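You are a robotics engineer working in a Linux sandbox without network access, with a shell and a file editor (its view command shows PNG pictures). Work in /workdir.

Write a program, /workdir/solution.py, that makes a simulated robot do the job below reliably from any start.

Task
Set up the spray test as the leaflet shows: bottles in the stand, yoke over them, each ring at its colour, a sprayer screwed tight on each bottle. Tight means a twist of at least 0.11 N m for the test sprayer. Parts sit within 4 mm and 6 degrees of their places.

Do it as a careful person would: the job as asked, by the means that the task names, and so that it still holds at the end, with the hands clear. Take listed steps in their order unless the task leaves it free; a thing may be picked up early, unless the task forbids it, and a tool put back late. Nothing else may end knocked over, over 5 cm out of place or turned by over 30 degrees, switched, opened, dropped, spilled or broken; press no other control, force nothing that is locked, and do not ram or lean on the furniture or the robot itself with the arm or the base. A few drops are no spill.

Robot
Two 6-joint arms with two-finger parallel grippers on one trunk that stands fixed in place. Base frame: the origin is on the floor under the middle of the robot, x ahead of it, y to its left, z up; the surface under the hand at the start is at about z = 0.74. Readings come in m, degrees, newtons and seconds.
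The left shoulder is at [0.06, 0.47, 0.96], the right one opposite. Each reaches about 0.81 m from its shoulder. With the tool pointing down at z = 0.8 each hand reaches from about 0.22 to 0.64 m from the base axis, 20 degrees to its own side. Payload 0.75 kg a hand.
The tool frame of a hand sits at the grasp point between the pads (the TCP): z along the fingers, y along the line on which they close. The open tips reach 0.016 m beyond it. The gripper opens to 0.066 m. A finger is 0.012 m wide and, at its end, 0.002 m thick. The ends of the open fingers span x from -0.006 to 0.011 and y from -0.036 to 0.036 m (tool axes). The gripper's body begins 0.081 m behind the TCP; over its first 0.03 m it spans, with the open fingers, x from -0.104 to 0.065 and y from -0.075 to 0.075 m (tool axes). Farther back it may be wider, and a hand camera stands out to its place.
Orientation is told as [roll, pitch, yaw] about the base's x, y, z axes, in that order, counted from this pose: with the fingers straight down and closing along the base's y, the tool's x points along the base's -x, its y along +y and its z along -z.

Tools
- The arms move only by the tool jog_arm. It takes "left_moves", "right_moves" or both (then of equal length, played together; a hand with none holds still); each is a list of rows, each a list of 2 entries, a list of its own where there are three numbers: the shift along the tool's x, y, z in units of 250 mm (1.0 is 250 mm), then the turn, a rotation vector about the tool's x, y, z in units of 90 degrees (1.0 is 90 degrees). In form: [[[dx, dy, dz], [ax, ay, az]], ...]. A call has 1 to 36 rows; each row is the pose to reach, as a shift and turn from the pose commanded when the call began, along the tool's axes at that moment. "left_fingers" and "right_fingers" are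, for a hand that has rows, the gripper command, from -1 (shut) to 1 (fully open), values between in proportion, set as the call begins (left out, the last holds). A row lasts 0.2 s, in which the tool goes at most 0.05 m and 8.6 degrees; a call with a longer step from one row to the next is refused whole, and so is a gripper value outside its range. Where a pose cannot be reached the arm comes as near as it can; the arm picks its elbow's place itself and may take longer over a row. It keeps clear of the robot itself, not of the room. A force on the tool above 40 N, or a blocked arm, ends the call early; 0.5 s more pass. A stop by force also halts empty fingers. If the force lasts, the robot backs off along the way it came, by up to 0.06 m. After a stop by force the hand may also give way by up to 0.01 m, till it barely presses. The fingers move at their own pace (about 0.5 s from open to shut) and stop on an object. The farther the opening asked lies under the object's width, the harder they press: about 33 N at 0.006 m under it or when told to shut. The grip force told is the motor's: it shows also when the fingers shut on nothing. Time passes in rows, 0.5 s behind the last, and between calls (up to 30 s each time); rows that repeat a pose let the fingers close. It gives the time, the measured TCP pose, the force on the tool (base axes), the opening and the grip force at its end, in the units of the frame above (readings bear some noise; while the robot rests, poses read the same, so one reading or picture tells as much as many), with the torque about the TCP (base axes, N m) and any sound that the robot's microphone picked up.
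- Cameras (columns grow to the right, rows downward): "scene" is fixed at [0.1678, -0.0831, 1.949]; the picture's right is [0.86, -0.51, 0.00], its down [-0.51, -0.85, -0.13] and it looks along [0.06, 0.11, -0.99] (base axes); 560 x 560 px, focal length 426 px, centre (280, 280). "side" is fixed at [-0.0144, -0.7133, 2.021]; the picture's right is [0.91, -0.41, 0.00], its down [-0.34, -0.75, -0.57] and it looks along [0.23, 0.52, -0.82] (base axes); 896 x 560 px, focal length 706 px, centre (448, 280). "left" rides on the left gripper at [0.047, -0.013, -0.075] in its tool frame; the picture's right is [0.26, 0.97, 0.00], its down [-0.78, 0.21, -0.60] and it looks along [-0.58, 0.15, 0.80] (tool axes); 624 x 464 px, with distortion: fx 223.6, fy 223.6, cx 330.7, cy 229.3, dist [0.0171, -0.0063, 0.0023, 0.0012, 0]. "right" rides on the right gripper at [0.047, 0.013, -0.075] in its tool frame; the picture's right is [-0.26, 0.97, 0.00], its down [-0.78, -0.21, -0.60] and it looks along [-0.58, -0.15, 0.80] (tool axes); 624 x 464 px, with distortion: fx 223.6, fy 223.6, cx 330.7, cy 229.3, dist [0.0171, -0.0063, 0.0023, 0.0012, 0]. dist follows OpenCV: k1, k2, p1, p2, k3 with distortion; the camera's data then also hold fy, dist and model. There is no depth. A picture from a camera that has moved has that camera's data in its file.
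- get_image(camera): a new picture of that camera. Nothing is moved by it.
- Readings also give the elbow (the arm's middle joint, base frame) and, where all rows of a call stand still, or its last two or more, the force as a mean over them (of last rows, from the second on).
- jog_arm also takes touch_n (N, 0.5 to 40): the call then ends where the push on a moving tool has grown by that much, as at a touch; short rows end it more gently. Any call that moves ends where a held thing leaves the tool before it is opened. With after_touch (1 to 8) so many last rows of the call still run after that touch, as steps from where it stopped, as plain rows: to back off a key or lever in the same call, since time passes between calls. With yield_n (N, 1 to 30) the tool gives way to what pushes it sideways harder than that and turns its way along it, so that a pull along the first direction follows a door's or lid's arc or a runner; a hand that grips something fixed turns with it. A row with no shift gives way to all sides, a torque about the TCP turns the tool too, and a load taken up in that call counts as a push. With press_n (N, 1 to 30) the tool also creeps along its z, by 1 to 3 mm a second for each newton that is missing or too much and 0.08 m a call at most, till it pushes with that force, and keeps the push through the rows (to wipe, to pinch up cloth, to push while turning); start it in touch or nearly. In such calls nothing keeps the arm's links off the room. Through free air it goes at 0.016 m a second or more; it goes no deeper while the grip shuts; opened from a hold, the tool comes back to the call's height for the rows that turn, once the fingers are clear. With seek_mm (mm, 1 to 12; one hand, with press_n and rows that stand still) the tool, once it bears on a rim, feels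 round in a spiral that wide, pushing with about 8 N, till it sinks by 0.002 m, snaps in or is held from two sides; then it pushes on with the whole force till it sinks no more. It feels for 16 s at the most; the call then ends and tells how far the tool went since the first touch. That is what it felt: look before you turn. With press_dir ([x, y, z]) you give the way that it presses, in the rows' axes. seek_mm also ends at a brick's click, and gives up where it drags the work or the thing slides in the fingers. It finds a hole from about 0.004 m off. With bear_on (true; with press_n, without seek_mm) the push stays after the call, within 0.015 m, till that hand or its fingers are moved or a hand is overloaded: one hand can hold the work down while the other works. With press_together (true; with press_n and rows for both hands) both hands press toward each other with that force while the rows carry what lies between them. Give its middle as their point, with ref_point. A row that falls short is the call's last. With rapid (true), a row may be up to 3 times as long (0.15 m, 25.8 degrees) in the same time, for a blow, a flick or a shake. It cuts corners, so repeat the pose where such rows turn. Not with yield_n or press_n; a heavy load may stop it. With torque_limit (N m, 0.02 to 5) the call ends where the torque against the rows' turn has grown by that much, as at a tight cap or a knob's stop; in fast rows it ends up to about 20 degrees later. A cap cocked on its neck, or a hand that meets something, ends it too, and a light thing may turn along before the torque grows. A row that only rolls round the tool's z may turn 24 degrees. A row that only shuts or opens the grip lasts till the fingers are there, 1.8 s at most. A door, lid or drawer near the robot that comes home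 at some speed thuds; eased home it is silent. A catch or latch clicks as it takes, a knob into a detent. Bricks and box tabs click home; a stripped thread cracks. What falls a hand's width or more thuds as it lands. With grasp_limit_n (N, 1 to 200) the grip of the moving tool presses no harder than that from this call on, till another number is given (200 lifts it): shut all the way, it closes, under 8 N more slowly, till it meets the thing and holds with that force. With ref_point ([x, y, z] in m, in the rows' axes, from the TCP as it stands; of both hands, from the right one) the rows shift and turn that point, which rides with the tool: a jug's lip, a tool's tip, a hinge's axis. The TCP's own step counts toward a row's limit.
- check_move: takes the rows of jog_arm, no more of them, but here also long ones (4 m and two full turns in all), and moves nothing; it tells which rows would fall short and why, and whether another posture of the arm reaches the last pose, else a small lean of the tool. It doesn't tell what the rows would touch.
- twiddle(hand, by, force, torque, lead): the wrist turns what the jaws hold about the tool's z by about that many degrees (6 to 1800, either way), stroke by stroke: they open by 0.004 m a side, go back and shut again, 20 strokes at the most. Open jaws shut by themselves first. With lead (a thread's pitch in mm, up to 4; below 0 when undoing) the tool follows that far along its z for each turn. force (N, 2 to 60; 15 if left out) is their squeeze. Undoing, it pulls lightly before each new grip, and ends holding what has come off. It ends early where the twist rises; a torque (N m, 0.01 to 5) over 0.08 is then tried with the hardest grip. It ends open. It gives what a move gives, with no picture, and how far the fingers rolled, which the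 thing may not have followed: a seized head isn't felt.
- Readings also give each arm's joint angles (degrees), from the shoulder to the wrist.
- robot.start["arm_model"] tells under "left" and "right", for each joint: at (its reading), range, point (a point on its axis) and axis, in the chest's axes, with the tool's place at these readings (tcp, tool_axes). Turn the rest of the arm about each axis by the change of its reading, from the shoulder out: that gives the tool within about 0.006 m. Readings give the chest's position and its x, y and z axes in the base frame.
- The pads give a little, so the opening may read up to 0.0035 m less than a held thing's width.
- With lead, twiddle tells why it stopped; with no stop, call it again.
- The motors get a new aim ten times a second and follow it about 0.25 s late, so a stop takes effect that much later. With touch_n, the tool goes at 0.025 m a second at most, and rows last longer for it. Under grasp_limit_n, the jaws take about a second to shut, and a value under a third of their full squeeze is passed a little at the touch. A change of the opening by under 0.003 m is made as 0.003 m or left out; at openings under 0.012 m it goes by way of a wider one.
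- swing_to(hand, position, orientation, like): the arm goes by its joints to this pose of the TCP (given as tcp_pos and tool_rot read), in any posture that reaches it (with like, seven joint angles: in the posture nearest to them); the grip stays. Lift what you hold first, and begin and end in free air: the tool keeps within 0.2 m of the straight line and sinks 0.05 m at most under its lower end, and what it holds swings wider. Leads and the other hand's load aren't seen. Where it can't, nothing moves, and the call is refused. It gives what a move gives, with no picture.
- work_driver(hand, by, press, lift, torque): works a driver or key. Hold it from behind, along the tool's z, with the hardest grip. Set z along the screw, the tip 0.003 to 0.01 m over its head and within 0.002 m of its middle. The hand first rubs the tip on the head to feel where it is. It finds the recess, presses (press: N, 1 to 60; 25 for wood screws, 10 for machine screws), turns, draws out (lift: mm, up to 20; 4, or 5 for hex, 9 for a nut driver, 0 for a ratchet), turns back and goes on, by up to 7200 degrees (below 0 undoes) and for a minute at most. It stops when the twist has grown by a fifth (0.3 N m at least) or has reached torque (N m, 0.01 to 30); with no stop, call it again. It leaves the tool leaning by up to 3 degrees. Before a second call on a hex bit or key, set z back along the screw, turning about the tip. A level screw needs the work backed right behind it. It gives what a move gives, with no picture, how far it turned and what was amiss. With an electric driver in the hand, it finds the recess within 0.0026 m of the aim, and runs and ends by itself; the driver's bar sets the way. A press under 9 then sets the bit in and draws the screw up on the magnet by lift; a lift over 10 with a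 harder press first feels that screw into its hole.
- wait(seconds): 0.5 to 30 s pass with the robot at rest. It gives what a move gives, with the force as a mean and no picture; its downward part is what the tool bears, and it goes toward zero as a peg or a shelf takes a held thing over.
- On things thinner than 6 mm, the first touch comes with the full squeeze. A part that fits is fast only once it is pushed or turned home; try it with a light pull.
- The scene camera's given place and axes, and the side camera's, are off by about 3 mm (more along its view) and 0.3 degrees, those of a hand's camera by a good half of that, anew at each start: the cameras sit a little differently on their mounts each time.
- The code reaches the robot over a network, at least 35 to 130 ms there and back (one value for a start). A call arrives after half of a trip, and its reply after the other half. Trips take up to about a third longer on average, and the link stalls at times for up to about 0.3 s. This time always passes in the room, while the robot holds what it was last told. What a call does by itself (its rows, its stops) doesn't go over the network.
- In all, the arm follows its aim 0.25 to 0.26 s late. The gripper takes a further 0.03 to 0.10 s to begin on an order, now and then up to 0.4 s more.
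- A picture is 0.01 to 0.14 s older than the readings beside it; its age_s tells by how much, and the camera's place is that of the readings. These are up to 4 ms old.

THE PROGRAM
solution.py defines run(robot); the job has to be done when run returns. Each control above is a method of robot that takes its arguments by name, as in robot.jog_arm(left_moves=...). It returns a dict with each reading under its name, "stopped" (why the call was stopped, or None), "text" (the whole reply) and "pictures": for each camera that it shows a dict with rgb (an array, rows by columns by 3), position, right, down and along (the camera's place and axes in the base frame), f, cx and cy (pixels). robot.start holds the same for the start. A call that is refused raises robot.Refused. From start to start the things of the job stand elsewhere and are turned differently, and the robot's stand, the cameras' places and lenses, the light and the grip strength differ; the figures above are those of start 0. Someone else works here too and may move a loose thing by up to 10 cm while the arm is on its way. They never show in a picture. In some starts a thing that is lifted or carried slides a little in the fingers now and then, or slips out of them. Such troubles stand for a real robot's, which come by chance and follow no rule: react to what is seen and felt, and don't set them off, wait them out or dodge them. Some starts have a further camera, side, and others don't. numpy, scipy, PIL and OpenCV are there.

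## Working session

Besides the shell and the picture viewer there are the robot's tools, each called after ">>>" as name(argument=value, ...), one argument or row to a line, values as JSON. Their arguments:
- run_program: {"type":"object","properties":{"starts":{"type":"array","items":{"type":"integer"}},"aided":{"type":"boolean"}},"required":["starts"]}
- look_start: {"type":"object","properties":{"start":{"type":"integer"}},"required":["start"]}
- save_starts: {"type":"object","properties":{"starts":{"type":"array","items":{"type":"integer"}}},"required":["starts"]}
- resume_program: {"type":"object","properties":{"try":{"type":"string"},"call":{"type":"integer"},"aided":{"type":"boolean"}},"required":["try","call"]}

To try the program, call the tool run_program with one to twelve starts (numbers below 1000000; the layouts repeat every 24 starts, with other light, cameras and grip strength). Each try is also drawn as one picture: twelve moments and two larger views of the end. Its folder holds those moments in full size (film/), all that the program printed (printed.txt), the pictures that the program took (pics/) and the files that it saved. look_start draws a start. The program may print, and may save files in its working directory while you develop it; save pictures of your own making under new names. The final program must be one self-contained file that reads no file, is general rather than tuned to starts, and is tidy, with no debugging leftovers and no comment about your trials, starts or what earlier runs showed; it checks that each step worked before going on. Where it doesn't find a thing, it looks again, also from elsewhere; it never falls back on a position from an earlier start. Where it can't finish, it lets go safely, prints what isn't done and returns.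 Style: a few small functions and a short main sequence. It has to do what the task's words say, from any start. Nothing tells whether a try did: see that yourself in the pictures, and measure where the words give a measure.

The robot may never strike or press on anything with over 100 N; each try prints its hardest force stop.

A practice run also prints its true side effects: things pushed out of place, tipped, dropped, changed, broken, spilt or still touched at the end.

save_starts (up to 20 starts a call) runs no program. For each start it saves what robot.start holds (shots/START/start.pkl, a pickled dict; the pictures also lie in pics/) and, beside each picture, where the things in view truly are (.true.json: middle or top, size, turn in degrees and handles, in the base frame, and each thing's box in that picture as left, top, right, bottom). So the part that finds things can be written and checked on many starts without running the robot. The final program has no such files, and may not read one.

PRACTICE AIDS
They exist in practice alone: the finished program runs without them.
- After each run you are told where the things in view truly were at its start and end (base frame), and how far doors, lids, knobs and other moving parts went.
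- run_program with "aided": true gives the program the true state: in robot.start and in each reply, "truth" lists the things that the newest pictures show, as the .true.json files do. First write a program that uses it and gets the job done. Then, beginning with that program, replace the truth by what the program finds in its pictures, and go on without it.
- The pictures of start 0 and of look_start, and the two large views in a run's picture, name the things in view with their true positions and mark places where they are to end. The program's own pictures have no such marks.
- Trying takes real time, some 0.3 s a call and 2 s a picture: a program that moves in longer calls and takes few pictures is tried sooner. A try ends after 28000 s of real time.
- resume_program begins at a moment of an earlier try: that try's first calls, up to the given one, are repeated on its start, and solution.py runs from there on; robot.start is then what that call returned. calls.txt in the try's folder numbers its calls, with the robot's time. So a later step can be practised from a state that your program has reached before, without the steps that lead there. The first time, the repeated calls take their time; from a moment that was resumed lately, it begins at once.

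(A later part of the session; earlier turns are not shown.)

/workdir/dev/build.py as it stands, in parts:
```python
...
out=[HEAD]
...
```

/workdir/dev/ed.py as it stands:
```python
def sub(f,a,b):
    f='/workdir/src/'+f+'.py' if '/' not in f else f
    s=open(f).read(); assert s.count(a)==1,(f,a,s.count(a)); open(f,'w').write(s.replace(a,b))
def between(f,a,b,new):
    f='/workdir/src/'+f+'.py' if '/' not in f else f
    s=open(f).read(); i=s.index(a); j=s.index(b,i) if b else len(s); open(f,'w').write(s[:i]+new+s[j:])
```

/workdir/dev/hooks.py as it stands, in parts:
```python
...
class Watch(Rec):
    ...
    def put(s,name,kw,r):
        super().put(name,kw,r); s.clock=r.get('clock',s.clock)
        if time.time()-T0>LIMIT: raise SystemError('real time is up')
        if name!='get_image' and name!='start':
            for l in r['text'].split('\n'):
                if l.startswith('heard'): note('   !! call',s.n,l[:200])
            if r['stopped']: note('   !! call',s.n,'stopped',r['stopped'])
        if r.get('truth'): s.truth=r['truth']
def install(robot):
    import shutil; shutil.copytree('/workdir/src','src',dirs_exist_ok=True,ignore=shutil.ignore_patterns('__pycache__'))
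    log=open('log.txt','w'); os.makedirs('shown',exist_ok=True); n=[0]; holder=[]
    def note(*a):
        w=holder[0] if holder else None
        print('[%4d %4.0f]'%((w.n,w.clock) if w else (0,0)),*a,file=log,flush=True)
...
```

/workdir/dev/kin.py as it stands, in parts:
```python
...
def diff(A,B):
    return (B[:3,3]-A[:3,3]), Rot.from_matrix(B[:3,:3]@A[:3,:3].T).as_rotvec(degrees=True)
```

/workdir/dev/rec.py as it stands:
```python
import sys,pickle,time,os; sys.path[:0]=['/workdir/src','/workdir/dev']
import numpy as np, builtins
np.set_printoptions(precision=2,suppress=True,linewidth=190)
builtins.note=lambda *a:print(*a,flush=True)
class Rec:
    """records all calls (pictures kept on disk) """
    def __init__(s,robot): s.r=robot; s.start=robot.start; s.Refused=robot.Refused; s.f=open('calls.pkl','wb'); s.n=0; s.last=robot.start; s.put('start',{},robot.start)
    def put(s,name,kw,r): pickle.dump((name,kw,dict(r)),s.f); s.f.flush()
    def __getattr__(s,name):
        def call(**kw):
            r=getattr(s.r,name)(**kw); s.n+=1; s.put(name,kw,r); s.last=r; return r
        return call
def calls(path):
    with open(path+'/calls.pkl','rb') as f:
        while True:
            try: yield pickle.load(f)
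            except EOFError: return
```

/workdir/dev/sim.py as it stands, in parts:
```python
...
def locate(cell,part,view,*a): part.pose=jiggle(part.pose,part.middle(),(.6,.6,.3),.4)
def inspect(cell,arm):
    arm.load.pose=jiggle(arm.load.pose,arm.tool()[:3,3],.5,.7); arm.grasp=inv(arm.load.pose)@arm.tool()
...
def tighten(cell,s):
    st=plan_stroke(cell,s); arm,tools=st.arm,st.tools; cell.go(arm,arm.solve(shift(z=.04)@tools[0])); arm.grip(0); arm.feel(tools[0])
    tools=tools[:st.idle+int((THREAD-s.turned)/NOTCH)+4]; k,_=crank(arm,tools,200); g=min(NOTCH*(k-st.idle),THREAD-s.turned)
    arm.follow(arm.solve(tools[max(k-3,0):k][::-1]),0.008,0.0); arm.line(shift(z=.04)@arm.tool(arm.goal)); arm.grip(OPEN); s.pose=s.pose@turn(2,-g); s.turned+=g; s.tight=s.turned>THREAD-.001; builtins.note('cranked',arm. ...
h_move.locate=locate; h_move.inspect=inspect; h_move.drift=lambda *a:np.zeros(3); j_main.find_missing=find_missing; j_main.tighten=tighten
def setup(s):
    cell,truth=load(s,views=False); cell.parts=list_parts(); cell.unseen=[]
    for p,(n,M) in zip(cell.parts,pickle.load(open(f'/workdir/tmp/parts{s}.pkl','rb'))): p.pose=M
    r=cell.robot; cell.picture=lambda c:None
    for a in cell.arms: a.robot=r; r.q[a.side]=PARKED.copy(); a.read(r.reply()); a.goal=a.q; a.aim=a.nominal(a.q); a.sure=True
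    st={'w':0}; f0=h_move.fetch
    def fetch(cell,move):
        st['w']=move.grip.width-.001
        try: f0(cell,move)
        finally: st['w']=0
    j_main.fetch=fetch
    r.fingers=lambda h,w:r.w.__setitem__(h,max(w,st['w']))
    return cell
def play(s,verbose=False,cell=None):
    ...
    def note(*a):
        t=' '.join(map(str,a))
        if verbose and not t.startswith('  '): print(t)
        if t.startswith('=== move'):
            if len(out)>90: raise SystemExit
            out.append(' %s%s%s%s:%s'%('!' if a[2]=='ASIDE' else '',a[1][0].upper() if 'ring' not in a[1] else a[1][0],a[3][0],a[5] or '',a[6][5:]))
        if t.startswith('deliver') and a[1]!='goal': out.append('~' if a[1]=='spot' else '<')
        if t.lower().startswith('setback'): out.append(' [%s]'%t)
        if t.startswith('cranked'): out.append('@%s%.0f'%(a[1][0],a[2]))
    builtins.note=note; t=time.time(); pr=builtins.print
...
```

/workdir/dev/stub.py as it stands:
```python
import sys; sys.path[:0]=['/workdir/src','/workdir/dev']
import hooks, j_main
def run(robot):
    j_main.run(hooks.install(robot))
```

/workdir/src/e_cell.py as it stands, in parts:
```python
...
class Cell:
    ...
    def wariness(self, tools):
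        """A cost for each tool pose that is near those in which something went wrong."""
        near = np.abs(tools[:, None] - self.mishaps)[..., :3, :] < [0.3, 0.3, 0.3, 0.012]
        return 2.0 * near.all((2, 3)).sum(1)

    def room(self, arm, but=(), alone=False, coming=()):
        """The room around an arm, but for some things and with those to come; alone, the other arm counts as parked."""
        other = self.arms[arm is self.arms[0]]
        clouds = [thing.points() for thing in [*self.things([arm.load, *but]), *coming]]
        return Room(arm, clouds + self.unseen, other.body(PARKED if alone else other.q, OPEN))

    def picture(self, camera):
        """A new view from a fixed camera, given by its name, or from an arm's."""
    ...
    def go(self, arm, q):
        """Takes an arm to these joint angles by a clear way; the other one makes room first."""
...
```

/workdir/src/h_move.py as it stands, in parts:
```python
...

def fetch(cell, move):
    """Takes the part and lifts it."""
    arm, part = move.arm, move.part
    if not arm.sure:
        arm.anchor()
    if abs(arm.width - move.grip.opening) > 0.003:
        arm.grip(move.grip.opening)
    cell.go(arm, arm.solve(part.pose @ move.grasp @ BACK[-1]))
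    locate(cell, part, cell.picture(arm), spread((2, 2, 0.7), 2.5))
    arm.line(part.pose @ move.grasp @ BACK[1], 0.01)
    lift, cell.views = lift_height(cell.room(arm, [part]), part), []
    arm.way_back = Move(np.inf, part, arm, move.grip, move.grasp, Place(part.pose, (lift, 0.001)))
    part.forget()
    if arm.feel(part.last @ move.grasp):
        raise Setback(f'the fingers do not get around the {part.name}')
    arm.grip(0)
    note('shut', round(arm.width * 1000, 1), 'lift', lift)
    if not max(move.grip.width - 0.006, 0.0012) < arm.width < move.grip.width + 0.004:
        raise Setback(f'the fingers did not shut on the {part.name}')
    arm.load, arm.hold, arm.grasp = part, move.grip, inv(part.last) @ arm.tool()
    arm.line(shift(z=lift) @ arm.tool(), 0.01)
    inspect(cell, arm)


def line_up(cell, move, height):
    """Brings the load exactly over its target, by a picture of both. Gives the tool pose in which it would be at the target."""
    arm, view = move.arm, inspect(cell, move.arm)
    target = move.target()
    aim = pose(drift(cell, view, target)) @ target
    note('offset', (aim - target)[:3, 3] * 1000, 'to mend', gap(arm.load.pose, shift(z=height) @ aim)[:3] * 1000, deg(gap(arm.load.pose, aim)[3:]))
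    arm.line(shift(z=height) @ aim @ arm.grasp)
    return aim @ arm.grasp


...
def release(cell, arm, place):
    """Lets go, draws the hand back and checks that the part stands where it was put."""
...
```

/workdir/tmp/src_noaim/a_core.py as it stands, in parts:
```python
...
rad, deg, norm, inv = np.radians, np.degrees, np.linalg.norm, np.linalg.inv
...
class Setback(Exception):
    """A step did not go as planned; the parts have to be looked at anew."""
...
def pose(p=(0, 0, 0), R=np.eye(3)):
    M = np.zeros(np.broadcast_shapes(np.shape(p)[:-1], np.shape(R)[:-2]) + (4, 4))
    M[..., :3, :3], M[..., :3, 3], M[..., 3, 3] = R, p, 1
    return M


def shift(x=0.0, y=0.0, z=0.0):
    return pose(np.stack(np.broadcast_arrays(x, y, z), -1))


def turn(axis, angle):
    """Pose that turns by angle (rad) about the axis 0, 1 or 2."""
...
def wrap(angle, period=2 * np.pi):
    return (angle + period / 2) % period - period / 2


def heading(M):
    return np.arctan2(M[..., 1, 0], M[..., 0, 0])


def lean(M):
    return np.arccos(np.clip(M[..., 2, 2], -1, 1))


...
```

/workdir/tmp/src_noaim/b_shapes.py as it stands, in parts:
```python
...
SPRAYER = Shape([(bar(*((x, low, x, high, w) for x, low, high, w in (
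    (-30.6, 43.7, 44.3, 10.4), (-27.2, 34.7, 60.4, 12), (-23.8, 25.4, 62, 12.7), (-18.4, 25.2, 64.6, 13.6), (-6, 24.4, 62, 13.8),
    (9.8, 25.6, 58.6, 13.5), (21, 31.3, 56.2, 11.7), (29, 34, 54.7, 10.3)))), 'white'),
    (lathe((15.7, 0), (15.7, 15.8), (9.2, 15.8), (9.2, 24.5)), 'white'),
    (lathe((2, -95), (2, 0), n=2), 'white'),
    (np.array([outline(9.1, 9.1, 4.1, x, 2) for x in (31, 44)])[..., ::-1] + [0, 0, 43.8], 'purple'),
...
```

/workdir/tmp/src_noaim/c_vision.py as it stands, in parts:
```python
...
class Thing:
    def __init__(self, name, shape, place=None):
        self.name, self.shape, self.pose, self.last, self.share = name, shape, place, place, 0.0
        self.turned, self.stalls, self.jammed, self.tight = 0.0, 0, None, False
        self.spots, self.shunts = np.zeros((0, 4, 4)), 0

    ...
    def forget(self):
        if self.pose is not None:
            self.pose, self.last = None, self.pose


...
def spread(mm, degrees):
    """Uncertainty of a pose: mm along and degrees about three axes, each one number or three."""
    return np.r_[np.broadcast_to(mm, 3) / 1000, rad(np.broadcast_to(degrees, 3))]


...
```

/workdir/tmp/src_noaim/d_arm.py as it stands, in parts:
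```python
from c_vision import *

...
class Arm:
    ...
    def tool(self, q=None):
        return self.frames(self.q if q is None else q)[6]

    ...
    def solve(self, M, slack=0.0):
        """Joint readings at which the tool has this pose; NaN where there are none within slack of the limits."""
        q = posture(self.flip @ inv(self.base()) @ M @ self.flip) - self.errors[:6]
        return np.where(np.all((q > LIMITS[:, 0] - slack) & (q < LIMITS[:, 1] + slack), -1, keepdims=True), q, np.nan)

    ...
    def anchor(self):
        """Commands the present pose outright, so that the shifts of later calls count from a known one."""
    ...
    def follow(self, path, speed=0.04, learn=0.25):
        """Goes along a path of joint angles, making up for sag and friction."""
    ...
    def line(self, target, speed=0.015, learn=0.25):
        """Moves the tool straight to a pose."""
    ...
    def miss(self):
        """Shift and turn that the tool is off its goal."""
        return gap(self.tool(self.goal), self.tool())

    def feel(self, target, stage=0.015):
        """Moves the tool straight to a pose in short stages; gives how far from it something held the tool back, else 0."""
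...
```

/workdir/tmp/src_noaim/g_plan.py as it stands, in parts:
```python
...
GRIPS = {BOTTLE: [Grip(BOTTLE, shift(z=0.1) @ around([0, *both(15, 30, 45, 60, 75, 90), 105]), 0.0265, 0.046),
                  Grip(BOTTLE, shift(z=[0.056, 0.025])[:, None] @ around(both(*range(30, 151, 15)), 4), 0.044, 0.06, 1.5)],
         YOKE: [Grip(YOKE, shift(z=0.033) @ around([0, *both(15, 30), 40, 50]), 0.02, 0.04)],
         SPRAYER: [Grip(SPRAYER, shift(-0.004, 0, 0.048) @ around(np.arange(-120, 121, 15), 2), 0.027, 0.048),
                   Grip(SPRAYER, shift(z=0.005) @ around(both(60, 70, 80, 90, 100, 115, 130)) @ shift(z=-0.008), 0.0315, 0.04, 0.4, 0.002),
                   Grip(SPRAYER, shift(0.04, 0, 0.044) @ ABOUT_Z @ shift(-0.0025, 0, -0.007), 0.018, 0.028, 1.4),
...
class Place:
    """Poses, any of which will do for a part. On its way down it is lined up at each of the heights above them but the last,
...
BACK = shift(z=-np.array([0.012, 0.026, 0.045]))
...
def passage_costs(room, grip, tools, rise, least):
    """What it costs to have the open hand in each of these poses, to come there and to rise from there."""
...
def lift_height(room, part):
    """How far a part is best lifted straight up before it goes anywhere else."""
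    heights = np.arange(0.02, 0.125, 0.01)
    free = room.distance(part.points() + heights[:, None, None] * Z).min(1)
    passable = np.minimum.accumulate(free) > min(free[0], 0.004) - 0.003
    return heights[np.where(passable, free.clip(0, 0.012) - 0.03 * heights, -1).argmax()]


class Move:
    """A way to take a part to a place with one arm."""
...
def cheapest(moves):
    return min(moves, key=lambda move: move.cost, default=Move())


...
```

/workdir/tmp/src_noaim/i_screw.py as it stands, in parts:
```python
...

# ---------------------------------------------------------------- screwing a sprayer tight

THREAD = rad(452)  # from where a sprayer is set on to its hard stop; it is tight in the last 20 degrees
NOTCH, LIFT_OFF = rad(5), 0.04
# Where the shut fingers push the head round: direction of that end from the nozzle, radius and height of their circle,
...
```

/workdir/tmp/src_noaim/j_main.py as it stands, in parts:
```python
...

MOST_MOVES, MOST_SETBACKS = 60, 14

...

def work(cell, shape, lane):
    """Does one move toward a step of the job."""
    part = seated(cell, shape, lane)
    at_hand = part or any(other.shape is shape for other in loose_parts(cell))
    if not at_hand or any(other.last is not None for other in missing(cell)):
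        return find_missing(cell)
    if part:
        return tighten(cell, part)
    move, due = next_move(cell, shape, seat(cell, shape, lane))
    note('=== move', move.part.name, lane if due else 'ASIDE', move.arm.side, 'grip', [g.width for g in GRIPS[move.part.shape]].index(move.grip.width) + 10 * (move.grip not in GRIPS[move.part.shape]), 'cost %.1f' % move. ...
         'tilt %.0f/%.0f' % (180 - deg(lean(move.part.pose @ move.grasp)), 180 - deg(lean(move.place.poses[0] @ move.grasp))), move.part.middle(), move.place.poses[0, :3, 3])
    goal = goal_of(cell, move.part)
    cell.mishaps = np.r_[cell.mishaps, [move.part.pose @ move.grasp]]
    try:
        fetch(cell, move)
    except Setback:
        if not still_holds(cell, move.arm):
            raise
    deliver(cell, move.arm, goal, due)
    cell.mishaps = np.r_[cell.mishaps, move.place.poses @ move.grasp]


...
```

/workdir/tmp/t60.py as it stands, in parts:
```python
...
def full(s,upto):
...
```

```bash
cd /workdir; export OMP_NUM_THREADS=1 OPENBLAS_NUM_THREADS=1
PYTHONPATH=dev python - <<'E'
from ed import *
between('h_move','def fetch(cell, move):','def line_up(','''def take_hold(cell, move, doubt):
    """Has a near look at the part and shuts the fingers on it."""
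    arm, part = move.arm, move.part
    if not arm.sure:
        arm.anchor()
    if abs(arm.width - move.grip.opening) > 0.003:
        arm.grip(move.grip.opening)
    cell.go(arm, arm.solve(part.pose @ move.grasp @ BACK[-1]))
    locate(cell, part, cell.picture(arm), doubt)
    arm.line(part.pose @ move.grasp @ BACK[1], 0.01)
    cell.views = []
    part.forget()
    if arm.feel(part.last @ move.grasp):
        raise Setback(f'the fingers do not get around the {part.name}')
    arm.grip(0)
    note('shut', round(arm.width * 1000, 1))
    if not max(move.grip.width - 0.006, 0.0012) < arm.width < move.grip.width + 0.004:
        raise Setback(f'the fingers did not shut on the {part.name}')
    part.pose, arm.load, arm.hold, arm.grasp = part.last, part, move.grip, inv(part.last) @ arm.tool()


def fetch(cell, move):
    """Takes the part and lifts it."""
    arm, part = move.arm, move.part
    take_hold(cell, move, spread((2, 2, 0.7), 2.5))
    lift = lift_height(cell.room(arm), part)
    arm.way_back = Move(np.inf, part, arm, move.grip, move.grasp, Place(part.pose, (lift, 0.001)))
    arm.line(shift(z=lift) @ arm.tool(), 0.01)
    inspect(cell, arm)


''')
sub('i_screw','''# ---------------------------------------------------------------- screwing a sprayer tight

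THREAD = rad(452)  # from where a sprayer is set on to its hard stop; it is tight in the last 20 degrees
''','''# ---------------------------------------------------------------- aiming a sprayer

THREAD = rad(452)  # from where a sprayer is set on to its hard stop; it is tight in the last 20 degrees
AIMED, MOST_TURNS = rad(3.5), 9


def off_aim(cell, sprayer):
    """How far a loose sprayer has to be turned back for its thread to end with the nozzle to the front."""
    return (heading(cell.stand.pose) + np.pi + THREAD - heading(sprayer.pose) + AIMED) % (2 * np.pi) - AIMED


def plan_turn(cell, sprayer):
    """The cheapest move that turns a seated sprayer back, all or part of the way to its aim."""
    angle, moves = off_aim(cell, sprayer), []
    angles = np.linspace(0, angle, int(angle / rad(7.5)) + 2)
    poses, rest = sprayer.pose @ turn(2, angles), angle - angles
    for arm, grip in itertools.product(cell.arms, GRIPS[SPRAYER][:3]):
        tools = poses @ grip.grasps[:, None]
        q = arm.solve(tools)
        smooth = np.logical_and.accumulate(np.abs(np.diff(q, axis=1, prepend=q[:, :1])).max(2) < 0.5, 1)
        costs = np.full(smooth.shape, np.inf)
        costs[smooth] = passage_costs(cell.room(arm, [sprayer], True), grip, tools[smooth], 0.006, 0.001) + cell.wariness(tools[smooth])
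        costs = 2 * grip.cost + np.maximum.accumulate(costs, 1) + (rest > 0) * (1 + rest + 0.3 / angles.clip(1e-6) + (rest < rad(25)))
        i, j = np.unravel_index(costs.argmin(), costs.shape)
        moves += [Move(costs[i, j], sprayer, arm, grip, grip.grasps[i], Place(poses[j], exact=True))] * bool(j)
    return cheapest(moves)


def turn_back(cell, move):
    """Holds a seated sprayer and turns it counter-clockwise to the heading of the move's place, where its thread then begins."""
    arm, sprayer, place = move.arm, move.part, move.place
    note('=== turn', arm.side, 'grip', GRIPS[SPRAYER].index(move.grip), 'cost %.1f tilt %.0f' % (move.cost, 180 - deg(lean(sprayer.pose @ move.grasp))), 'from %.0f to %.0f' % (deg(heading(sprayer.pose)), deg(heading(place.poses[0]))))
    planned = (heading(place.poses[0]) - heading(sprayer.pose)) % (2 * np.pi)
    sprayer.backs += 1
    take_hold(cell, move, spread((2, 2, 0.7), (0.5, 0.5, 3)))
    angle, axis = planned + wrap(heading(place.poses[0]) - heading(sprayer.pose) - planned), pose(sprayer.pose[:3, 3])
    path = arm.solve(axis @ turn(2, np.linspace(0, angle, int(planned / rad(4)) + 2)[1:]) @ inv(axis) @ arm.tool(), rad(2.5))
    if np.isnan(path).any():
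        raise Setback(f'the {arm.side} arm cannot turn the sprayer')
    arm.follow(path, 0.018, 0.0)
    note('   turned miss', arm.miss()[:3] * 1000, deg(arm.miss()[3:]), 'force', arm.force, 'heading %.1f' % deg(heading(sprayer.pose)))
    release(cell, arm, place)
    note('turned back to %.1f' % deg(heading(sprayer.pose)))


# ---------------------------------------------------------------- screwing a sprayer tight

''')
sub('c_vision','''        self.turned, self.stalls, self.jammed, self.tight = 0.0, 0, None, False''','''        self.backs, self.turned, self.stalls, self.jammed, self.tight = 0, 0.0, 0, None, False''')
sub('j_main','''    if part:
        return tighten(cell, part)
''','''    if part:
        return screw_on(cell, part)
''')
sub('j_main','''def work(cell, shape, lane):''','''def screw_on(cell, sprayer):
    """Does one stroke on a seated sprayer: back while it is loose and off its aim, then forward."""
    loose = sprayer.turned == 0 and sprayer.backs < MOST_TURNS
    move = plan_turn(cell, sprayer) if loose and off_aim(cell, sprayer) > AIMED else Move()
    if move.cost < np.inf:
        turn_back(cell, move)
    else:
        tighten(cell, sprayer)


def work(cell, shape, lane):''')
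sub('j_main','MOST_MOVES, MOST_SETBACKS = 60, 14','MOST_MOVES, MOST_SETBACKS = 80, 14')
sub('/workdir/dev/hooks.py',"""        if r.get('truth'): s.truth=r['truth']
""","""        if r.get('truth'):
            s.truth=r['truth']
            if name=='get_image': note('      TRUE',[(t['centre'],(t['yaw']+450)%360-180,t['tilt']) for t in s.truth if 'sprayer' in t['name'] and .83<t['centre'][2]<.86 and t['tilt']<30])
""")
sub('/workdir/dev/sim.py',"""        if t.startswith('cranked')""","""        if t.startswith('=== turn'): out.append('(%s%d:%s %s)'%(a[1][0],a[3],a[4][5:8],a[5][5:].replace(' to ','>')))
        if t.startswith('cranked')""")
E
(python dev/sim.py 18 17 0 > tmp/a.txt 2>&1 &  python dev/sim.py 20 5 21 > tmp/b.txt 2>&1; wait); cat tmp/a.txt tmp/b.txt
```

```text
18 FAIL 33s calls 386  Bl:1.2 Bl:0.9 Bl:0.9 Bl:0.7 Yl:0.9 br:4.6~ bl:1.6 rr:2.9 !Sr4:10.1~ gr:2.5 !Sl4:8.2~ yr:1.9 Sl1:2.7(l0:6.3 -0>36) [SETBACK the fingers did not shut on the sprayer](l0:6.3 -1>36) [SETBACK the fingers did not shut on the sprayer](l0:6.3 -1>36) [SETBACK the fingers did not shut on the sprayer](l0:6.3 -1>36) [SETBACK the fingers did not shut on the sprayer](l0:6.3 -0>36) [SETBACK the fingers did not shut on the sprayer](l0:6.3 -0>36) [SETBACK the fingers did not shut on the sprayer](l0:6.3 -0>36) [SETBACK the fingers did not shut on the sprayer](l0:6.3 -0>37) [SETBACK the fingers did not shut on the sprayer](l0:6.3 0>37) [SETBACK the fingers did not shut on the sprayer]@l24 Sr:2.2(r0:5.0 -135>-115) [SETBACK the fingers did not shut on the sprayer](r0:5.0 -135>-115) [SETBACK the fingers did not shut on the sprayer](r0:5.0 -134>-115) [SETBACK the fingers did not shut on the sprayer](r0:5.0 -136>-115) [SETBACK the fingers did not shut on the sprayer](r0:5.0 -136>-115) [SETBACK the fingers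 did not shut on the sprayer]
17 FAIL 46s calls 395  Bl:1.0 Bl:0.7 Bl:0.7 Bl:0.7 !Sl:7.7~ Yl:0.7 !Sl4:7.7~ br:4.4~ bl:1.5 rl:1.5 gr:4.3~ gl:1.5 yr:1.8 Sl:1.6(l0:0.3 -105>-88) [SETBACK the fingers did not shut on the sprayer](l0:0.3 -105>-88) [SETBACK the fingers did not shut on the sprayer](l0:0.3 -104>-88) [SETBACK the fingers did not shut on the sprayer](l0:0.3 -104>-88) [SETBACK the fingers did not shut on the sprayer](l0:0.3 -104>-88) [SETBACK the fingers did not shut on the sprayer](l0:0.3 -104>-88) [SETBACK the fingers did not shut on the sprayer](l0:0.3 -103>-88) [SETBACK the fingers did not shut on the sprayer](l0:0.3 -103>-88) [SETBACK the fingers did not shut on the sprayer](l0:0.3 -103>-88) [SETBACK the fingers did not shut on the sprayer]@l8 Sr:2.4(r0:5.3 -128>-95) [SETBACK the fingers did not shut on the sprayer](r0:5.3 -128>-95) [SETBACK the fingers did not shut on the sprayer](r0:5.3 -127>-95) [SETBACK the fingers did not shut on the sprayer](r0:5.3 -127>-94) [SETBACK the fingers did not shut on the sprayer](r0:5.3 -127>-94) [SETBACK the fingers did not shut on the sprayer]
0 FAIL 36s calls 371  Bl:1.0 Bl:0.7 Bl:0.7 Bl:0.7 Yl:0.7 br:3.5 !Sl4:7.9~ !Sl2:7.0~ rr:1.8 gr:2.0 yr:1.7 Sl1:2.5(l0:0.4 158>-88) [SETBACK the fingers did not shut on the sprayer](l0:0.4 158>-88) [SETBACK the fingers did not shut on the sprayer](l0:0.4 158>-88) [SETBACK the fingers did not shut on the sprayer](l0:0.4 158>-88) [SETBACK the fingers did not shut on the sprayer](l0:0.4 158>-88) [SETBACK the fingers did not shut on the sprayer](l0:0.4 158>-88) [SETBACK the fingers did not shut on the sprayer](l0:0.4 158>-88) [SETBACK the fingers did not shut on the sprayer](l0:0.4 158>-88) [SETBACK the fingers did not shut on the sprayer](l0:0.4 157>-88) [SETBACK the fingers did not shut on the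 sprayer]@l0 Sr:1.2(l0:1.1 -128>-88) [SETBACK the fingers did not shut on the sprayer](l0:1.0 -127>-88) [SETBACK the fingers did not shut on the sprayer](l0:0.8 -126>-88) [SETBACK the fingers did not shut on the sprayer](l0:0.9 -126>-88) [SETBACK the fingers did not shut on the sprayer](l0:0.9 -126>-88) [SETBACK the fingers did not shut on the sprayer]
20 FAIL 47s calls 369  Bl:2.2 Bl:1.2 Bl:1.3 Bl:1.0 Yl:1.3 br:2.1 rr:2.0 gr:1.9 yr:1.7 Sr2:8.4~ Sl1:2.8(l0:7.2 -8>14) [SETBACK the fingers did not shut on the sprayer](l0:7.2 -7>15) [SETBACK the fingers did not shut on the sprayer](l0:7.2 -8>14) [SETBACK the fingers did not shut on the sprayer](l0:7.2 -8>14) [SETBACK the fingers did not shut on the sprayer](l0:7.2 -8>14) [SETBACK the fingers did not shut on the sprayer](l0:7.2 -8>14) [SETBACK the fingers did not shut on the sprayer](l0:7.2 -7>15) [SETBACK the fingers did not shut on the sprayer](l0:7.2 -8>14) [SETBACK the fingers did not shut on the sprayer](l0:7.2 -8>14) [SETBACK the fingers did not shut on the sprayer]@l48@l32 Sr:1.9(r0:2.5 -142>-88) [SETBACK the fingers did not shut on the sprayer](r0:2.5 -142>-88) [SETBACK the fingers did not shut on the sprayer](r0:2.5 -142>-88) [SETBACK the fingers did not shut on the sprayer](r0:2.5 -142>-88) [SETBACK the fingers did not shut on the sprayer](r0:2.5 -142>-88) [SETBACK the fingers did not shut on the sprayer]
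5 FAIL 30s calls 389  !Sr2:6.7~ Br:0.9 Br:1.1 Bl:3.2 Bl:1.3 Yl:2.2 br:1.9 rr:1.6 gr:1.5 !Sr1:6.5~ yr:1.4 Sr:1.2(r0:2.5 -135>-88) [SETBACK the fingers did not shut on the sprayer](r0:2.2 -134>-88) [SETBACK the fingers did not shut on the sprayer](r0:1.9 -134>-88) [SETBACK the fingers did not shut on the sprayer](r0:2.1 -134>-88) [SETBACK the fingers did not shut on the sprayer](r0:1.8 -134>-88) [SETBACK the fingers did not shut on the sprayer](r0:1.8 -134>-88) [SETBACK the fingers did not shut on the sprayer](r0:2.5 -134>-88) [SETBACK the fingers did not shut on the sprayer](r0:2.1 -135>-88) [SETBACK the fingers did not shut on the sprayer] Sr:3.3(r0:4.3 -165>-151) [SETBACK the fingers did not shut on the sprayer]@r32 Sr1:2.9(r0:0.5 173>-88) [SETBACK the fingers did not shut on the sprayer](r0:0.5 173>-88) [SETBACK the fingers did not shut on the sprayer](r0:0.5 173>-88) [SETBACK the fingers did not shut on the sprayer](r0:0.5 174>-88) [SETBACK the fingers did not shut on the sprayer](r0:0.5 174>-88) [SETBACK the fingers did not shut on the sprayer]
21 FAIL 37s calls 370  Bl:0.7 Bl:0.7 Bl:0.8 Bl:0.8 Yl:0.7 br:19.2~ bl:4.1 rl:1.6 !Sr3:13.3~ gr:2.1 yr:1.8 Sr:3.1(l0:0.4 -135>-88) [SETBACK the fingers did not shut on the sprayer](l0:0.4 -135>-88) [SETBACK the fingers did not shut on the sprayer](l0:0.4 -135>-88) [SETBACK the fingers did not shut on the sprayer](l0:0.4 -134>-88) [SETBACK the fingers did not shut on the sprayer](l0:0.4 -134>-88) [SETBACK the fingers did not shut on the sprayer](l0:0.4 -135>-88) [SETBACK the fingers did not shut on the sprayer](l0:0.4 -135>-88) [SETBACK the fingers did not shut on the sprayer](l0:0.4 -135>-88) [SETBACK the fingers did not shut on the sprayer](l0:0.4 -136>-88) [SETBACK the fingers did not shut on the sprayer]@l0 Sr2:4.6(l0:0.4 165>-88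) [SETBACK the fingers did not shut on the sprayer](l0:0.4 165>-88) [SETBACK the fingers did not shut on the sprayer](l0:0.4 165>-88) [SETBACK the fingers did not shut on the sprayer](l0:0.4 165>-88) [SETBACK the fingers did not shut on the sprayer](l0:0.4 165>-88) [SETBACK the fingers did not shut on the sprayer]
```

```bash
cd /workdir; export OMP_NUM_THREADS=1 OPENBLAS_NUM_THREADS=1
PYTHONPATH=dev python - <<'E'
from ed import *
between('/workdir/dev/sim.py',"    st={'w':0}; f0=h_move.fetch","    r.fingers=","""    st={'w':0}
    def take_hold(cell,move,doubt):
        st['w']=move.grip.width-.001
        try: HOLD(cell,move,doubt)
        finally: st['w']=0
    h_move.take_hold=i_screw.take_hold=take_hold
""")
sub('/workdir/dev/sim.py','def setup(s):','HOLD=h_move.take_hold\ndef setup(s):')
E
(python dev/sim.py 18 17 0 > tmp/a.txt 2>&1 &  python dev/sim.py 20 5 21 > tmp/b.txt 2>&1; wait); cat tmp/a.txt tmp/b.txt | sed 's/calls.* yr:/ yr:/'
```

```text
18 ok 40s  yr:1.9 Sl1:2.7(l0:6.3 -0>36)(l0:8.7 36>44)(l1:6.6 44>103)(l0:2.8 103>-147)(l1:2.6 -147>-88)@l24 Sr:2.2(r0:5.0 -135>-115)(r0:1.4 -116>-88)@l40@l40@l48@r40 Sl1:2.8(l0:0.4 120>-88)@l0 Sr1:3.0(l0:3.3 157>-160)(r0:0.6 -160>-88)@l24
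17 ok 48s  yr:1.8 Sl1:2.3(l0:0.3 -112>-88)@l8 Sr:2.4(r0:5.3 -128>-95)(l0:0.4 -94>-88)@l24 Sl1:2.8(l0:1.6 -29>-88)@l0 Sr2:3.5(l0:0.4 -173>-88)@l0
0 ok 42s  yr:1.7 Sl1:2.5(l0:0.4 158>-88)@l0 Sr:1.2(l0:1.0 -127>-88)@l24 Sl1:2.8(l0:0.6 -30>-88)@l0 Sr1:5.4~ Sr1:2.7(l0:0.5 60>-88)@l8
20 ok 54s  yr:1.7 Sr2:8.4~ Sl1:2.8(l0:7.2 -8>14)(r0:5.7 14>73)(r0:6.4 73>88)(l0:3.5 88>-169)(r0:4.4 -169>-154)(r0:2.7 -154>-117)(l1:2.3 -118>-88)@l32 Sr:1.9(r0:2.5 -143>-88)@r32 Sr:1.2(l0:0.9 -129>-88)@l24 Sr2:8.7(r0:0.4 -180>-88)@r8
5 ok 36s  yr:1.4 Sr:1.2(r0:2.5 -135>-88)@r32 Sr1:2.9(r0:0.5 165>-88)@r16 Sl1:2.8(r0:1.1 68>-88)@r16 Sr2:7.0~ Sr1:2.8(r0:0.3 172>-88)@r0
21 ok 45s  yr:1.8 Sr:3.1(l0:0.4 -127>-88)@l0 Sr2:4.6(l0:0.4 -141>-88)@l0 Sr1:6.5~ Sr1:2.9(l0:0.4 120>-88)@l0 Sr3:10.0~ Sr1:2.8(l0:0.4 -173>-88)@l0
```

```bash
cd /workdir; cp dev/stub.py solution.py
```

```text
(no output)
```

>>> run_program(
  starts=[42,44,24,29],
  aided=true,
)

```text
start 42: the program crashed; ended at 1724 s after 699 calls; force stops 0; side effects: sr sprayer on the floor; picture: runs/036_start42/film.png
truly, at the start (base frame, m): neck yoke middle [0.559, 0.356, 0.76], turned -113.0 degrees; square test bottle middle [0.378, 0.495, 0.797], turned -26.0 degrees; blue lane ring middle [0.355, -0.286, 0.745], turned -40.0 degrees; square test bottle middle [0.378, 0.349, 0.797], turned -159.0 degrees; red lane ring middle [0.348, -0.082, 0.745], turned -120.0 degrees; square test bottle middle [0.378, 0.271, 0.797], turned 141.0 degrees; green lane ring middle [0.435, -0.404, 0.745], turned -58.0 degrees; square test bottle middle [0.351, 0.17, 0.797], turned -157.0 degrees; yellow lane ring middle [0.42, -0.22, 0.745], turned -91.0 degrees; test sprayer middle [0.403, -0.079, 0.757], turned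 -21.0 degrees; test sprayer middle [0.416, -0.199, 0.774], turned -36.0 degrees; test sprayer middle [0.513, -0.253, 0.837], turned -90.0 degrees; test sprayer middle [0.453, -0.359, 0.755], turned 175.0 degrees
truly, at the end (base frame, m): neck yoke middle [0.491, 0.077, 0.867], turned -92.0 degrees; square test bottle middle [0.438, 0.135, 0.808], turned -90.0 degrees; blue lane ring middle [0.546, 0.125, 0.873], turned 124.0 degrees; square test bottle middle [0.553, 0.146, 0.833], turned -143.0 degrees; red lane ring middle [0.544, 0.024, 0.857], turned -159.0 degrees; square test bottle middle [0.437, 0.027, 0.807], turned 90.0 degrees; green lane ring middle [0.44, 0.134, 0.859], turned -131.0 degrees; square test bottle middle [0.544, 0.025, 0.807], turned 90.0 degrees; yellow lane ring middle [0.436, 0.027, 0.845], turned -8.0 degrees; test sprayer middle [0.541, 0.129, 0.871], turned -156.0 degrees; test sprayer middle [0.513, -0.253, 0.837], turned -90.0 degrees; test sprayer middle [0.626, -0.452, 0.765], turned -48.0 degrees; leaflet middle [0.784, -0.037, 0.873], turned -99.0 degrees
t get around the sprayer
Setback: not to be seen: sprayer
Setback: the left arm was stopped: stopped in row 35 (left hand): the arm was blocked (hand on something outside); the commanded pose is now the measured one
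Setback: the left arm was stopped: stopped in row 8 (left hand): the held thing left the tool; the commanded pose is now the measured one
Traceback (most recent call last):
  File "solution.py", line 4, in run
    j_main.run(hooks.install(robot))
    ~~~~~~~~~~^^^^^^^^^^^^^^^^^^^^^^
  File "/workdir/src/j_main.py", line 127, in run
    work(cell, *open_steps(cell)[0])
    ~~~~^^^^^^^^^^^^^^^^^^^^^^^^^^^^
  File "/workdir/src/j_main.py", line 80, in work
    return find_missing(cell)
  File "/workdir/src/h_move.py", line 64, in find_missing
    search_round(cell, everywhere)
    ~~~~~~~~~~~~^^^^^^^^^^^^^^^^^^
  File "/workdir/src/h_move.py", line 44, in search_round
    look_around(cell, np.r_[part.last[:2, 3], TABLE + 0.04])
    ~~~~~~~~~~~^^^^^^^^^^^^^^^^^^^^^^^^^^^^^^^^^^^^^^^^^^^^^
  File "/workdir/src/h_move.py", line 26, in look_around
    return sweep(cell, cell.arms[int(point[1] < 0)], [point] * count, 0.2, 0.3)
  File "/workdir/src/e_cell.py", line 233, in sweep
    return tour(cell, arm, stops)
  File "/workdir/src/e_cell.py", line 115, in tour
    cell.go(arm, stops.pop(np.argmin(travel(np.array(stops), arm.goal))))
    ~~~~~~~^^^^^^^^^^^^^^^^^^^^^^^^^^^^^^^^^^^^^^^^^^^^^^^^^^^^^^^^^^^^^^
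  File "/workdir/src/e_cell.py", line 74, in go
    arm.follow([stop], 0.028 if arm.load else 0.042)
    ~~~~~~~~~~^^^^^^^^^^^^^^^^^^^^^^^^^^^^^^^^^^^^^^
  File "/workdir/src/d_arm.py", line 144, in follow
    self.send(commands + [commands[-1], self.command(last)])
    ~~~~~~~~~^^^^^^^^^^^^^^^^^^^^^^^^^^^^^^^^^^^^^^^^^^^^^^^
  File "/workdir/src/d_arm.py", line 117, in send
    reply = self.robot.jog_arm(**{self.side + '_moves': rows.tolist()}, **options)
  File "/workdir/dev/rec.py", line 11, in call
    r=getattr(s.r,name)(**kw); s.n+=1; s.put(name,kw,r); s.last=r; return r
                                       ~~~~~^^^^^^^^^^^
  File "/workdir/dev/hooks.py", line 14, in put
    if time.time()-T0>LIMIT: raise SystemError('real time is up')
                             ^^^^^^^^^^^^^^^^^^^^^^^^^^^^^^^^^^^^
SystemError: real time is up

start 44: the program crashed; ended at 1659 s after 708 calls; force stops 0; side effects: sr sprayer on the floor; sr sprayer is still touched; picture: runs/036_start44/film.png
truly, at the start (base frame, m): neck yoke middle [0.544, 0.307, 0.76], turned -95.0 degrees; square test bottle middle [0.381, 0.439, 0.797], turned 129.0 degrees; blue lane ring middle [0.365, -0.224, 0.745], turned 104.0 degrees; square test bottle middle [0.373, 0.343, 0.797], turned -54.0 degrees; red lane ring middle [0.452, -0.202, 0.745], turned -5.0 degrees; square test bottle middle [0.406, 0.267, 0.797], turned -92.0 degrees; green lane ring middle [0.364, -0.52, 0.745], turned -133.0 degrees; square test bottle middle [0.408, 0.196, 0.797], turned 21.0 degrees; yellow lane ring middle [0.416, -0.305, 0.745], turned 116.0 degrees; test sprayer middle [0.603, -0.249, 0.757], turned 88.0 degrees; test sprayer middle [0.513, -0.297, 0.837], turned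 -90.0 degrees; test sprayer middle [0.513, -0.353, 0.837], turned -90.0 degrees; test sprayer middle [0.578, -0.411, 0.757], turned -73.0 degrees
truly, at the end (base frame, m): neck yoke middle [0.491, -0.02, 0.853], turned -90.0 degrees; square test bottle middle [0.436, 0.035, 0.807], turned -180.0 degrees; blue lane ring middle [0.545, 0.034, 0.844], turned -160.0 degrees; square test bottle middle [0.437, -0.075, 0.807], turned 90.0 degrees; red lane ring middle [0.544, -0.073, 0.844], turned 21.0 degrees; square test bottle middle [0.544, 0.034, 0.807], turned 88.0 degrees; green lane ring middle [0.437, 0.034, 0.844], turned 39.0 degrees; square test bottle middle [0.544, -0.074, 0.807], turned -89.0 degrees; yellow lane ring middle [0.437, -0.074, 0.844], turned 15.0 degrees; test sprayer middle [0.603, -0.249, 0.757], turned 88.0 degrees; test sprayer middle [0.395, 0.197, 0.779], turned -158.0 degrees; test sprayer middle [0.541, 0.04, 0.837], turned -154.0 degrees
Setback: the left arm was stopped: stopped in row 18 (left hand): the held thing left the tool; the commanded pose is now the measured one
Setback: the sprayer is not where it should be
Setback: not to be seen: sprayer
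Traceback (most recent call last):
  File "solution.py", line 4, in run
    j_main.run(hooks.install(robot))
    ~~~~~~~~~~^^^^^^^^^^^^^^^^^^^^^^
  File "/workdir/src/j_main.py", line 127, in run
    work(cell, *open_steps(cell)[0])
    ~~~~^^^^^^^^^^^^^^^^^^^^^^^^^^^^
  File "/workdir/src/j_main.py", line 89, in work
    fetch(cell, move)
    ~~~~~^^^^^^^^^^^^
  File "/workdir/src/h_move.py", line 183, in fetch
    arm.line(shift(z=lift) @ arm.tool(), 0.01)
    ~~~~~~~~^^^^^^^^^^^^^^^^^^^^^^^^^^^^^^^^^^
  File "/workdir/src/d_arm.py", line 156, in line
    self.follow(path, speed, learn)
    ~~~~~~~~~~~^^^^^^^^^^^^^^^^^^^^
  File "/workdir/src/d_arm.py", line 144, in follow
    self.send(commands + [commands[-1], self.command(last)])
    ~~~~~~~~~^^^^^^^^^^^^^^^^^^^^^^^^^^^^^^^^^^^^^^^^^^^^^^^
  File "/workdir/src/d_arm.py", line 117, in send
    reply = self.robot.jog_arm(**{self.side + '_moves': rows.tolist()}, **options)
  File "/workdir/dev/rec.py", line 11, in call
    r=getattr(s.r,name)(**kw); s.n+=1; s.put(name,kw,r); s.last=r; return r
                                       ~~~~~^^^^^^^^^^^
  File "/workdir/dev/hooks.py", line 14, in put
    if time.time()-T0>LIMIT: raise SystemError('real time is up')
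                             ^^^^^^^^^^^^^^^^^^^^^^^^^^^^^^^^^^^^
SystemError: real time is up

start 24: the program crashed; ended at 1506 s after 704 calls; force stops 0; side effects: none; picture: runs/036_start24/film.png
truly, at the start (base frame, m): neck yoke middle [0.543, 0.369, 0.76], turned -83.0 degrees; square test bottle middle [0.407, 0.558, 0.797], turned 69.0 degrees; blue lane ring middle [0.262, -0.268, 0.745], turned 11.0 degrees; square test bottle middle [0.396, 0.468, 0.797], turned -125.0 degrees; red lane ring middle [0.254, -0.092, 0.745], turned -78.0 degrees; square test bottle middle [0.292, 0.379, 0.797], turned 176.0 degrees; green lane ring middle [0.279, -0.402, 0.745], turned -151.0 degrees; square test bottle middle [0.315, 0.261, 0.797], turned -98.0 degrees; yellow lane ring middle [0.247, -0.189, 0.745], turned -94.0 degrees; test sprayer middle [0.31, -0.095, 0.757], turned 37.0 degrees; test sprayer middle [0.357, -0.133, 0.775], turned -119.0 degrees; test sprayer middle [0.413, -0.253, 0.837], turned -90.0 degrees; test sprayer middle [0.294, -0.303, 0.757], turned 28.0 degrees; leaflet middle [0.653, 0.016, 0.873], turned -87.0 degrees
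truly, at the end (base frame, m): neck yoke middle [0.391, 0.08, 0.853], turned -90.0 degrees; square test bottle middle [0.337, 0.026, 0.807], turned 0.0 degrees; blue lane ring middle [0.444, 0.134, 0.844], turned -69.0 degrees; square test bottle middle [0.444, 0.134, 0.807], turned 178.0 degrees; red lane ring middle [0.445, 0.026, 0.844], turned -175.0 degrees; square test bottle middle [0.336, 0.133, 0.807], turned -180.0 degrees; green lane ring middle [0.335, 0.134, 0.844], turned 116.0 degrees; square test bottle middle [0.444, 0.026, 0.807], turned -92.0 degrees; yellow lane ring middle [0.336, 0.026, 0.844], turned 54.0 degrees; test sprayer middle [0.331, 0.139, 0.841], turned -144.0 degrees; test sprayer middle [0.44, 0.14, 0.837], turned -150.0 degrees; test sprayer middle [0.439, 0.03, 0.837], turned -129.0 degrees; test sprayer middle [0.294, -0.304, 0.757], turned 29.0 degrees; leaflet middle [0.653, 0.016, 0.873], turned -87.0 degrees
Setback: the left arm was stopped: stopped in row 14 (left hand): the arm was blocked; the commanded pose is now the measured one
Setback: the left arm was stopped: stopped in row 16 (left hand): the arm was blocked; the commanded pose is now the measured one
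Setback: the left arm was stopped: stopped in row 15 (left hand): the arm was blocked; the commanded pose is now the measured one
Traceback (most recent call last):
  File "solution.py", line 4, in run
    j_main.run(hooks.install(robot))
    ~~~~~~~~~~^^^^^^^^^^^^^^^^^^^^^^
  File "/workdir/src/j_main.py", line 127, in run
    work(cell, *open_steps(cell)[0])
    ~~~~^^^^^^^^^^^^^^^^^^^^^^^^^^^^
  File "/workdir/src/j_main.py", line 82, in work
    return screw_on(cell, part)
  File "/workdir/src/j_main.py", line 70, in screw_on
    turn_back(cell, move)
    ~~~~~~~~~^^^^^^^^^^^^
  File "/workdir/src/i_screw.py", line 38, in turn_back
    take_hold(cell, move, spread((2, 2, 0.7), (0.5, 0.5, 3)))
    ~~~~~~~~~^^^^^^^^^^^^^^^^^^^^^^^^^^^^^^^^^^^^^^^^^^^^^^^^
  File "/workdir/src/h_move.py", line 165, in take_hold
    arm.line(part.pose @ move.grasp @ BACK[1], 0.01)
    ~~~~~~~~^^^^^^^^^^^^^^^^^^^^^^^^^^^^^^^^^^^^^^^^
  File "/workdir/src/d_arm.py", line 156, in line
    self.follow(path, speed, learn)
    ~~~~~~~~~~~^^^^^^^^^^^^^^^^^^^^
  File "/workdir/src/d_arm.py", line 144, in follow
    self.send(commands + [commands[-1], self.command(last)])
    ~~~~~~~~~^^^^^^^^^^^^^^^^^^^^^^^^^^^^^^^^^^^^^^^^^^^^^^^
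  File "/workdir/src/d_arm.py", line 117, in send
    reply = self.robot.jog_arm(**{self.side + '_moves': rows.tolist()}, **options)
  File "/workdir/dev/rec.py", line 11, in call
    r=getattr(s.r,name)(**kw); s.n+=1; s.put(name,kw,r); s.last=r; return r
                                       ~~~~~^^^^^^^^^^^
  File "/workdir/dev/hooks.py", line 14, in put
    if time.time()-T0>LIMIT: raise SystemError('real time is up')
                             ^^^^^^^^^^^^^^^^^^^^^^^^^^^^^^^^^^^^
SystemError: real time is up

start 29: the program crashed; ended at 1604 s after 712 calls; force stops 0; side effects: sr ring green on the floor; picture: runs/036_start29/film.png
truly, at the start (base frame, m): neck yoke middle [0.551, 0.223, 0.76], turned -94.0 degrees; square test bottle middle [0.456, 0.411, 0.797], turned -85.0 degrees; blue lane ring middle [0.364, -0.455, 0.745], turned -90.0 degrees; square test bottle middle [0.38, 0.216, 0.797], turned -112.0 degrees; red lane ring middle [0.353, -0.199, 0.745], turned -54.0 degrees; square test bottle middle [0.357, 0.129, 0.797], turned 69.0 degrees; green lane ring middle [0.398, -0.512, 0.745], turned -98.0 degrees; square test bottle middle [0.363, 0.044, 0.797], turned 75.0 degrees; yellow lane ring middle [0.399, -0.349, 0.745], turned -58.0 degrees; test sprayer middle [0.534, -0.291, 0.757], turned -63.0 degrees; test sprayer middle [0.421, -0.357, 0.774], turned -149.0 degrees; test sprayer middle [0.513, -0.453, 0.837], turned -90.0 degrees; test sprayer middle [0.467, -0.543, 0.754], turned -171.0 degrees
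truly, at the end (base frame, m): neck yoke middle [0.699, -0.191, 0.803], turned -44.0 degrees; square test bottle middle [0.437, -0.065, 0.807], turned 90.0 degrees; blue lane ring middle [0.694, -0.12, 0.824], turned 65.0 degrees; square test bottle middle [0.436, -0.174, 0.807], turned -90.0 degrees; square test bottle middle [0.71, -0.1, 0.797], turned 152.0 degrees; square test bottle middle [0.544, -0.174, 0.807], turned 0.0 degrees; test sprayer middle [0.367, -0.601, 0.757], turned -46.0 degrees; test sprayer middle [0.392, 0.267, 0.757], turned -12.0 degrees; test sprayer middle [0.703, -0.121, 0.818], turned 45.0 degrees; test sprayer middle [0.466, -0.543, 0.754], turned -171.0 degrees; red tape gun middle [0.499, 0.815, 0.769], turned 0.0 degrees
Setback: the right arm was stopped: stopped in row 22 (right hand): the arm was blocked; the commanded pose is now the measured one
Setback: the sprayer is not to be seen after turning it
Setback: the right arm was stopped: stopped in row 16 (right hand): the held thing left the tool; the commanded pose is now the measured one
Setback: not to be seen: blue ring
Traceback (most recent call last):
  File "solution.py", line 4, in run
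    j_main.run(hooks.install(robot))
    ~~~~~~~~~~^^^^^^^^^^^^^^^^^^^^^^
  File "/workdir/src/j_main.py", line 127, in run
    work(cell, *open_steps(cell)[0])
    ~~~~^^^^^^^^^^^^^^^^^^^^^^^^^^^^
  File "/workdir/src/j_main.py", line 80, in work
    return find_missing(cell)
  File "/workdir/src/h_move.py", line 64, in find_missing
    search_round(cell, everywhere)
    ~~~~~~~~~~~~^^^^^^^^^^^^^^^^^^
  File "/workdir/src/h_move.py", line 46, in search_round
    sweep(cell, arm, table_spots(cell, arm, (0.1, 0.34, 0.58)))
    ~~~~~^^^^^^^^^^^^^^^^^^^^^^^^^^^^^^^^^^^^^^^^^^^^^^^^^^^^^^
  File "/workdir/src/e_cell.py", line 233, in sweep
    return tour(cell, arm, stops)
  File "/workdir/src/e_cell.py", line 115, in tour
    cell.go(arm, stops.pop(np.argmin(travel(np.array(stops), arm.goal))))
    ~~~~~~~^^^^^^^^^^^^^^^^^^^^^^^^^^^^^^^^^^^^^^^^^^^^^^^^^^^^^^^^^^^^^^
  File "/workdir/src/e_cell.py", line 74, in go
    arm.follow([stop], 0.028 if arm.load else 0.042)
    ~~~~~~~~~~^^^^^^^^^^^^^^^^^^^^^^^^^^^^^^^^^^^^^^
  File "/workdir/src/d_arm.py", line 144, in follow
    self.send(commands + [commands[-1], self.command(last)])
    ~~~~~~~~~^^^^^^^^^^^^^^^^^^^^^^^^^^^^^^^^^^^^^^^^^^^^^^^
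  File "/workdir/src/d_arm.py", line 117, in send
    reply = self.robot.jog_arm(**{self.side + '_moves': rows.tolist()}, **options)
  File "/workdir/dev/rec.py", line 11, in call
    r=getattr(s.r,name)(**kw); s.n+=1; s.put(name,kw,r); s.last=r; return r
                                       ~~~~~^^^^^^^^^^^
  File "/workdir/dev/hooks.py", line 14, in put
    if time.time()-T0>LIMIT: raise SystemError('real time is up')
                             ^^^^^^^^^^^^^^^^^^^^^^^^^^^^^^^^^^^^
SystemError: real time is up
```

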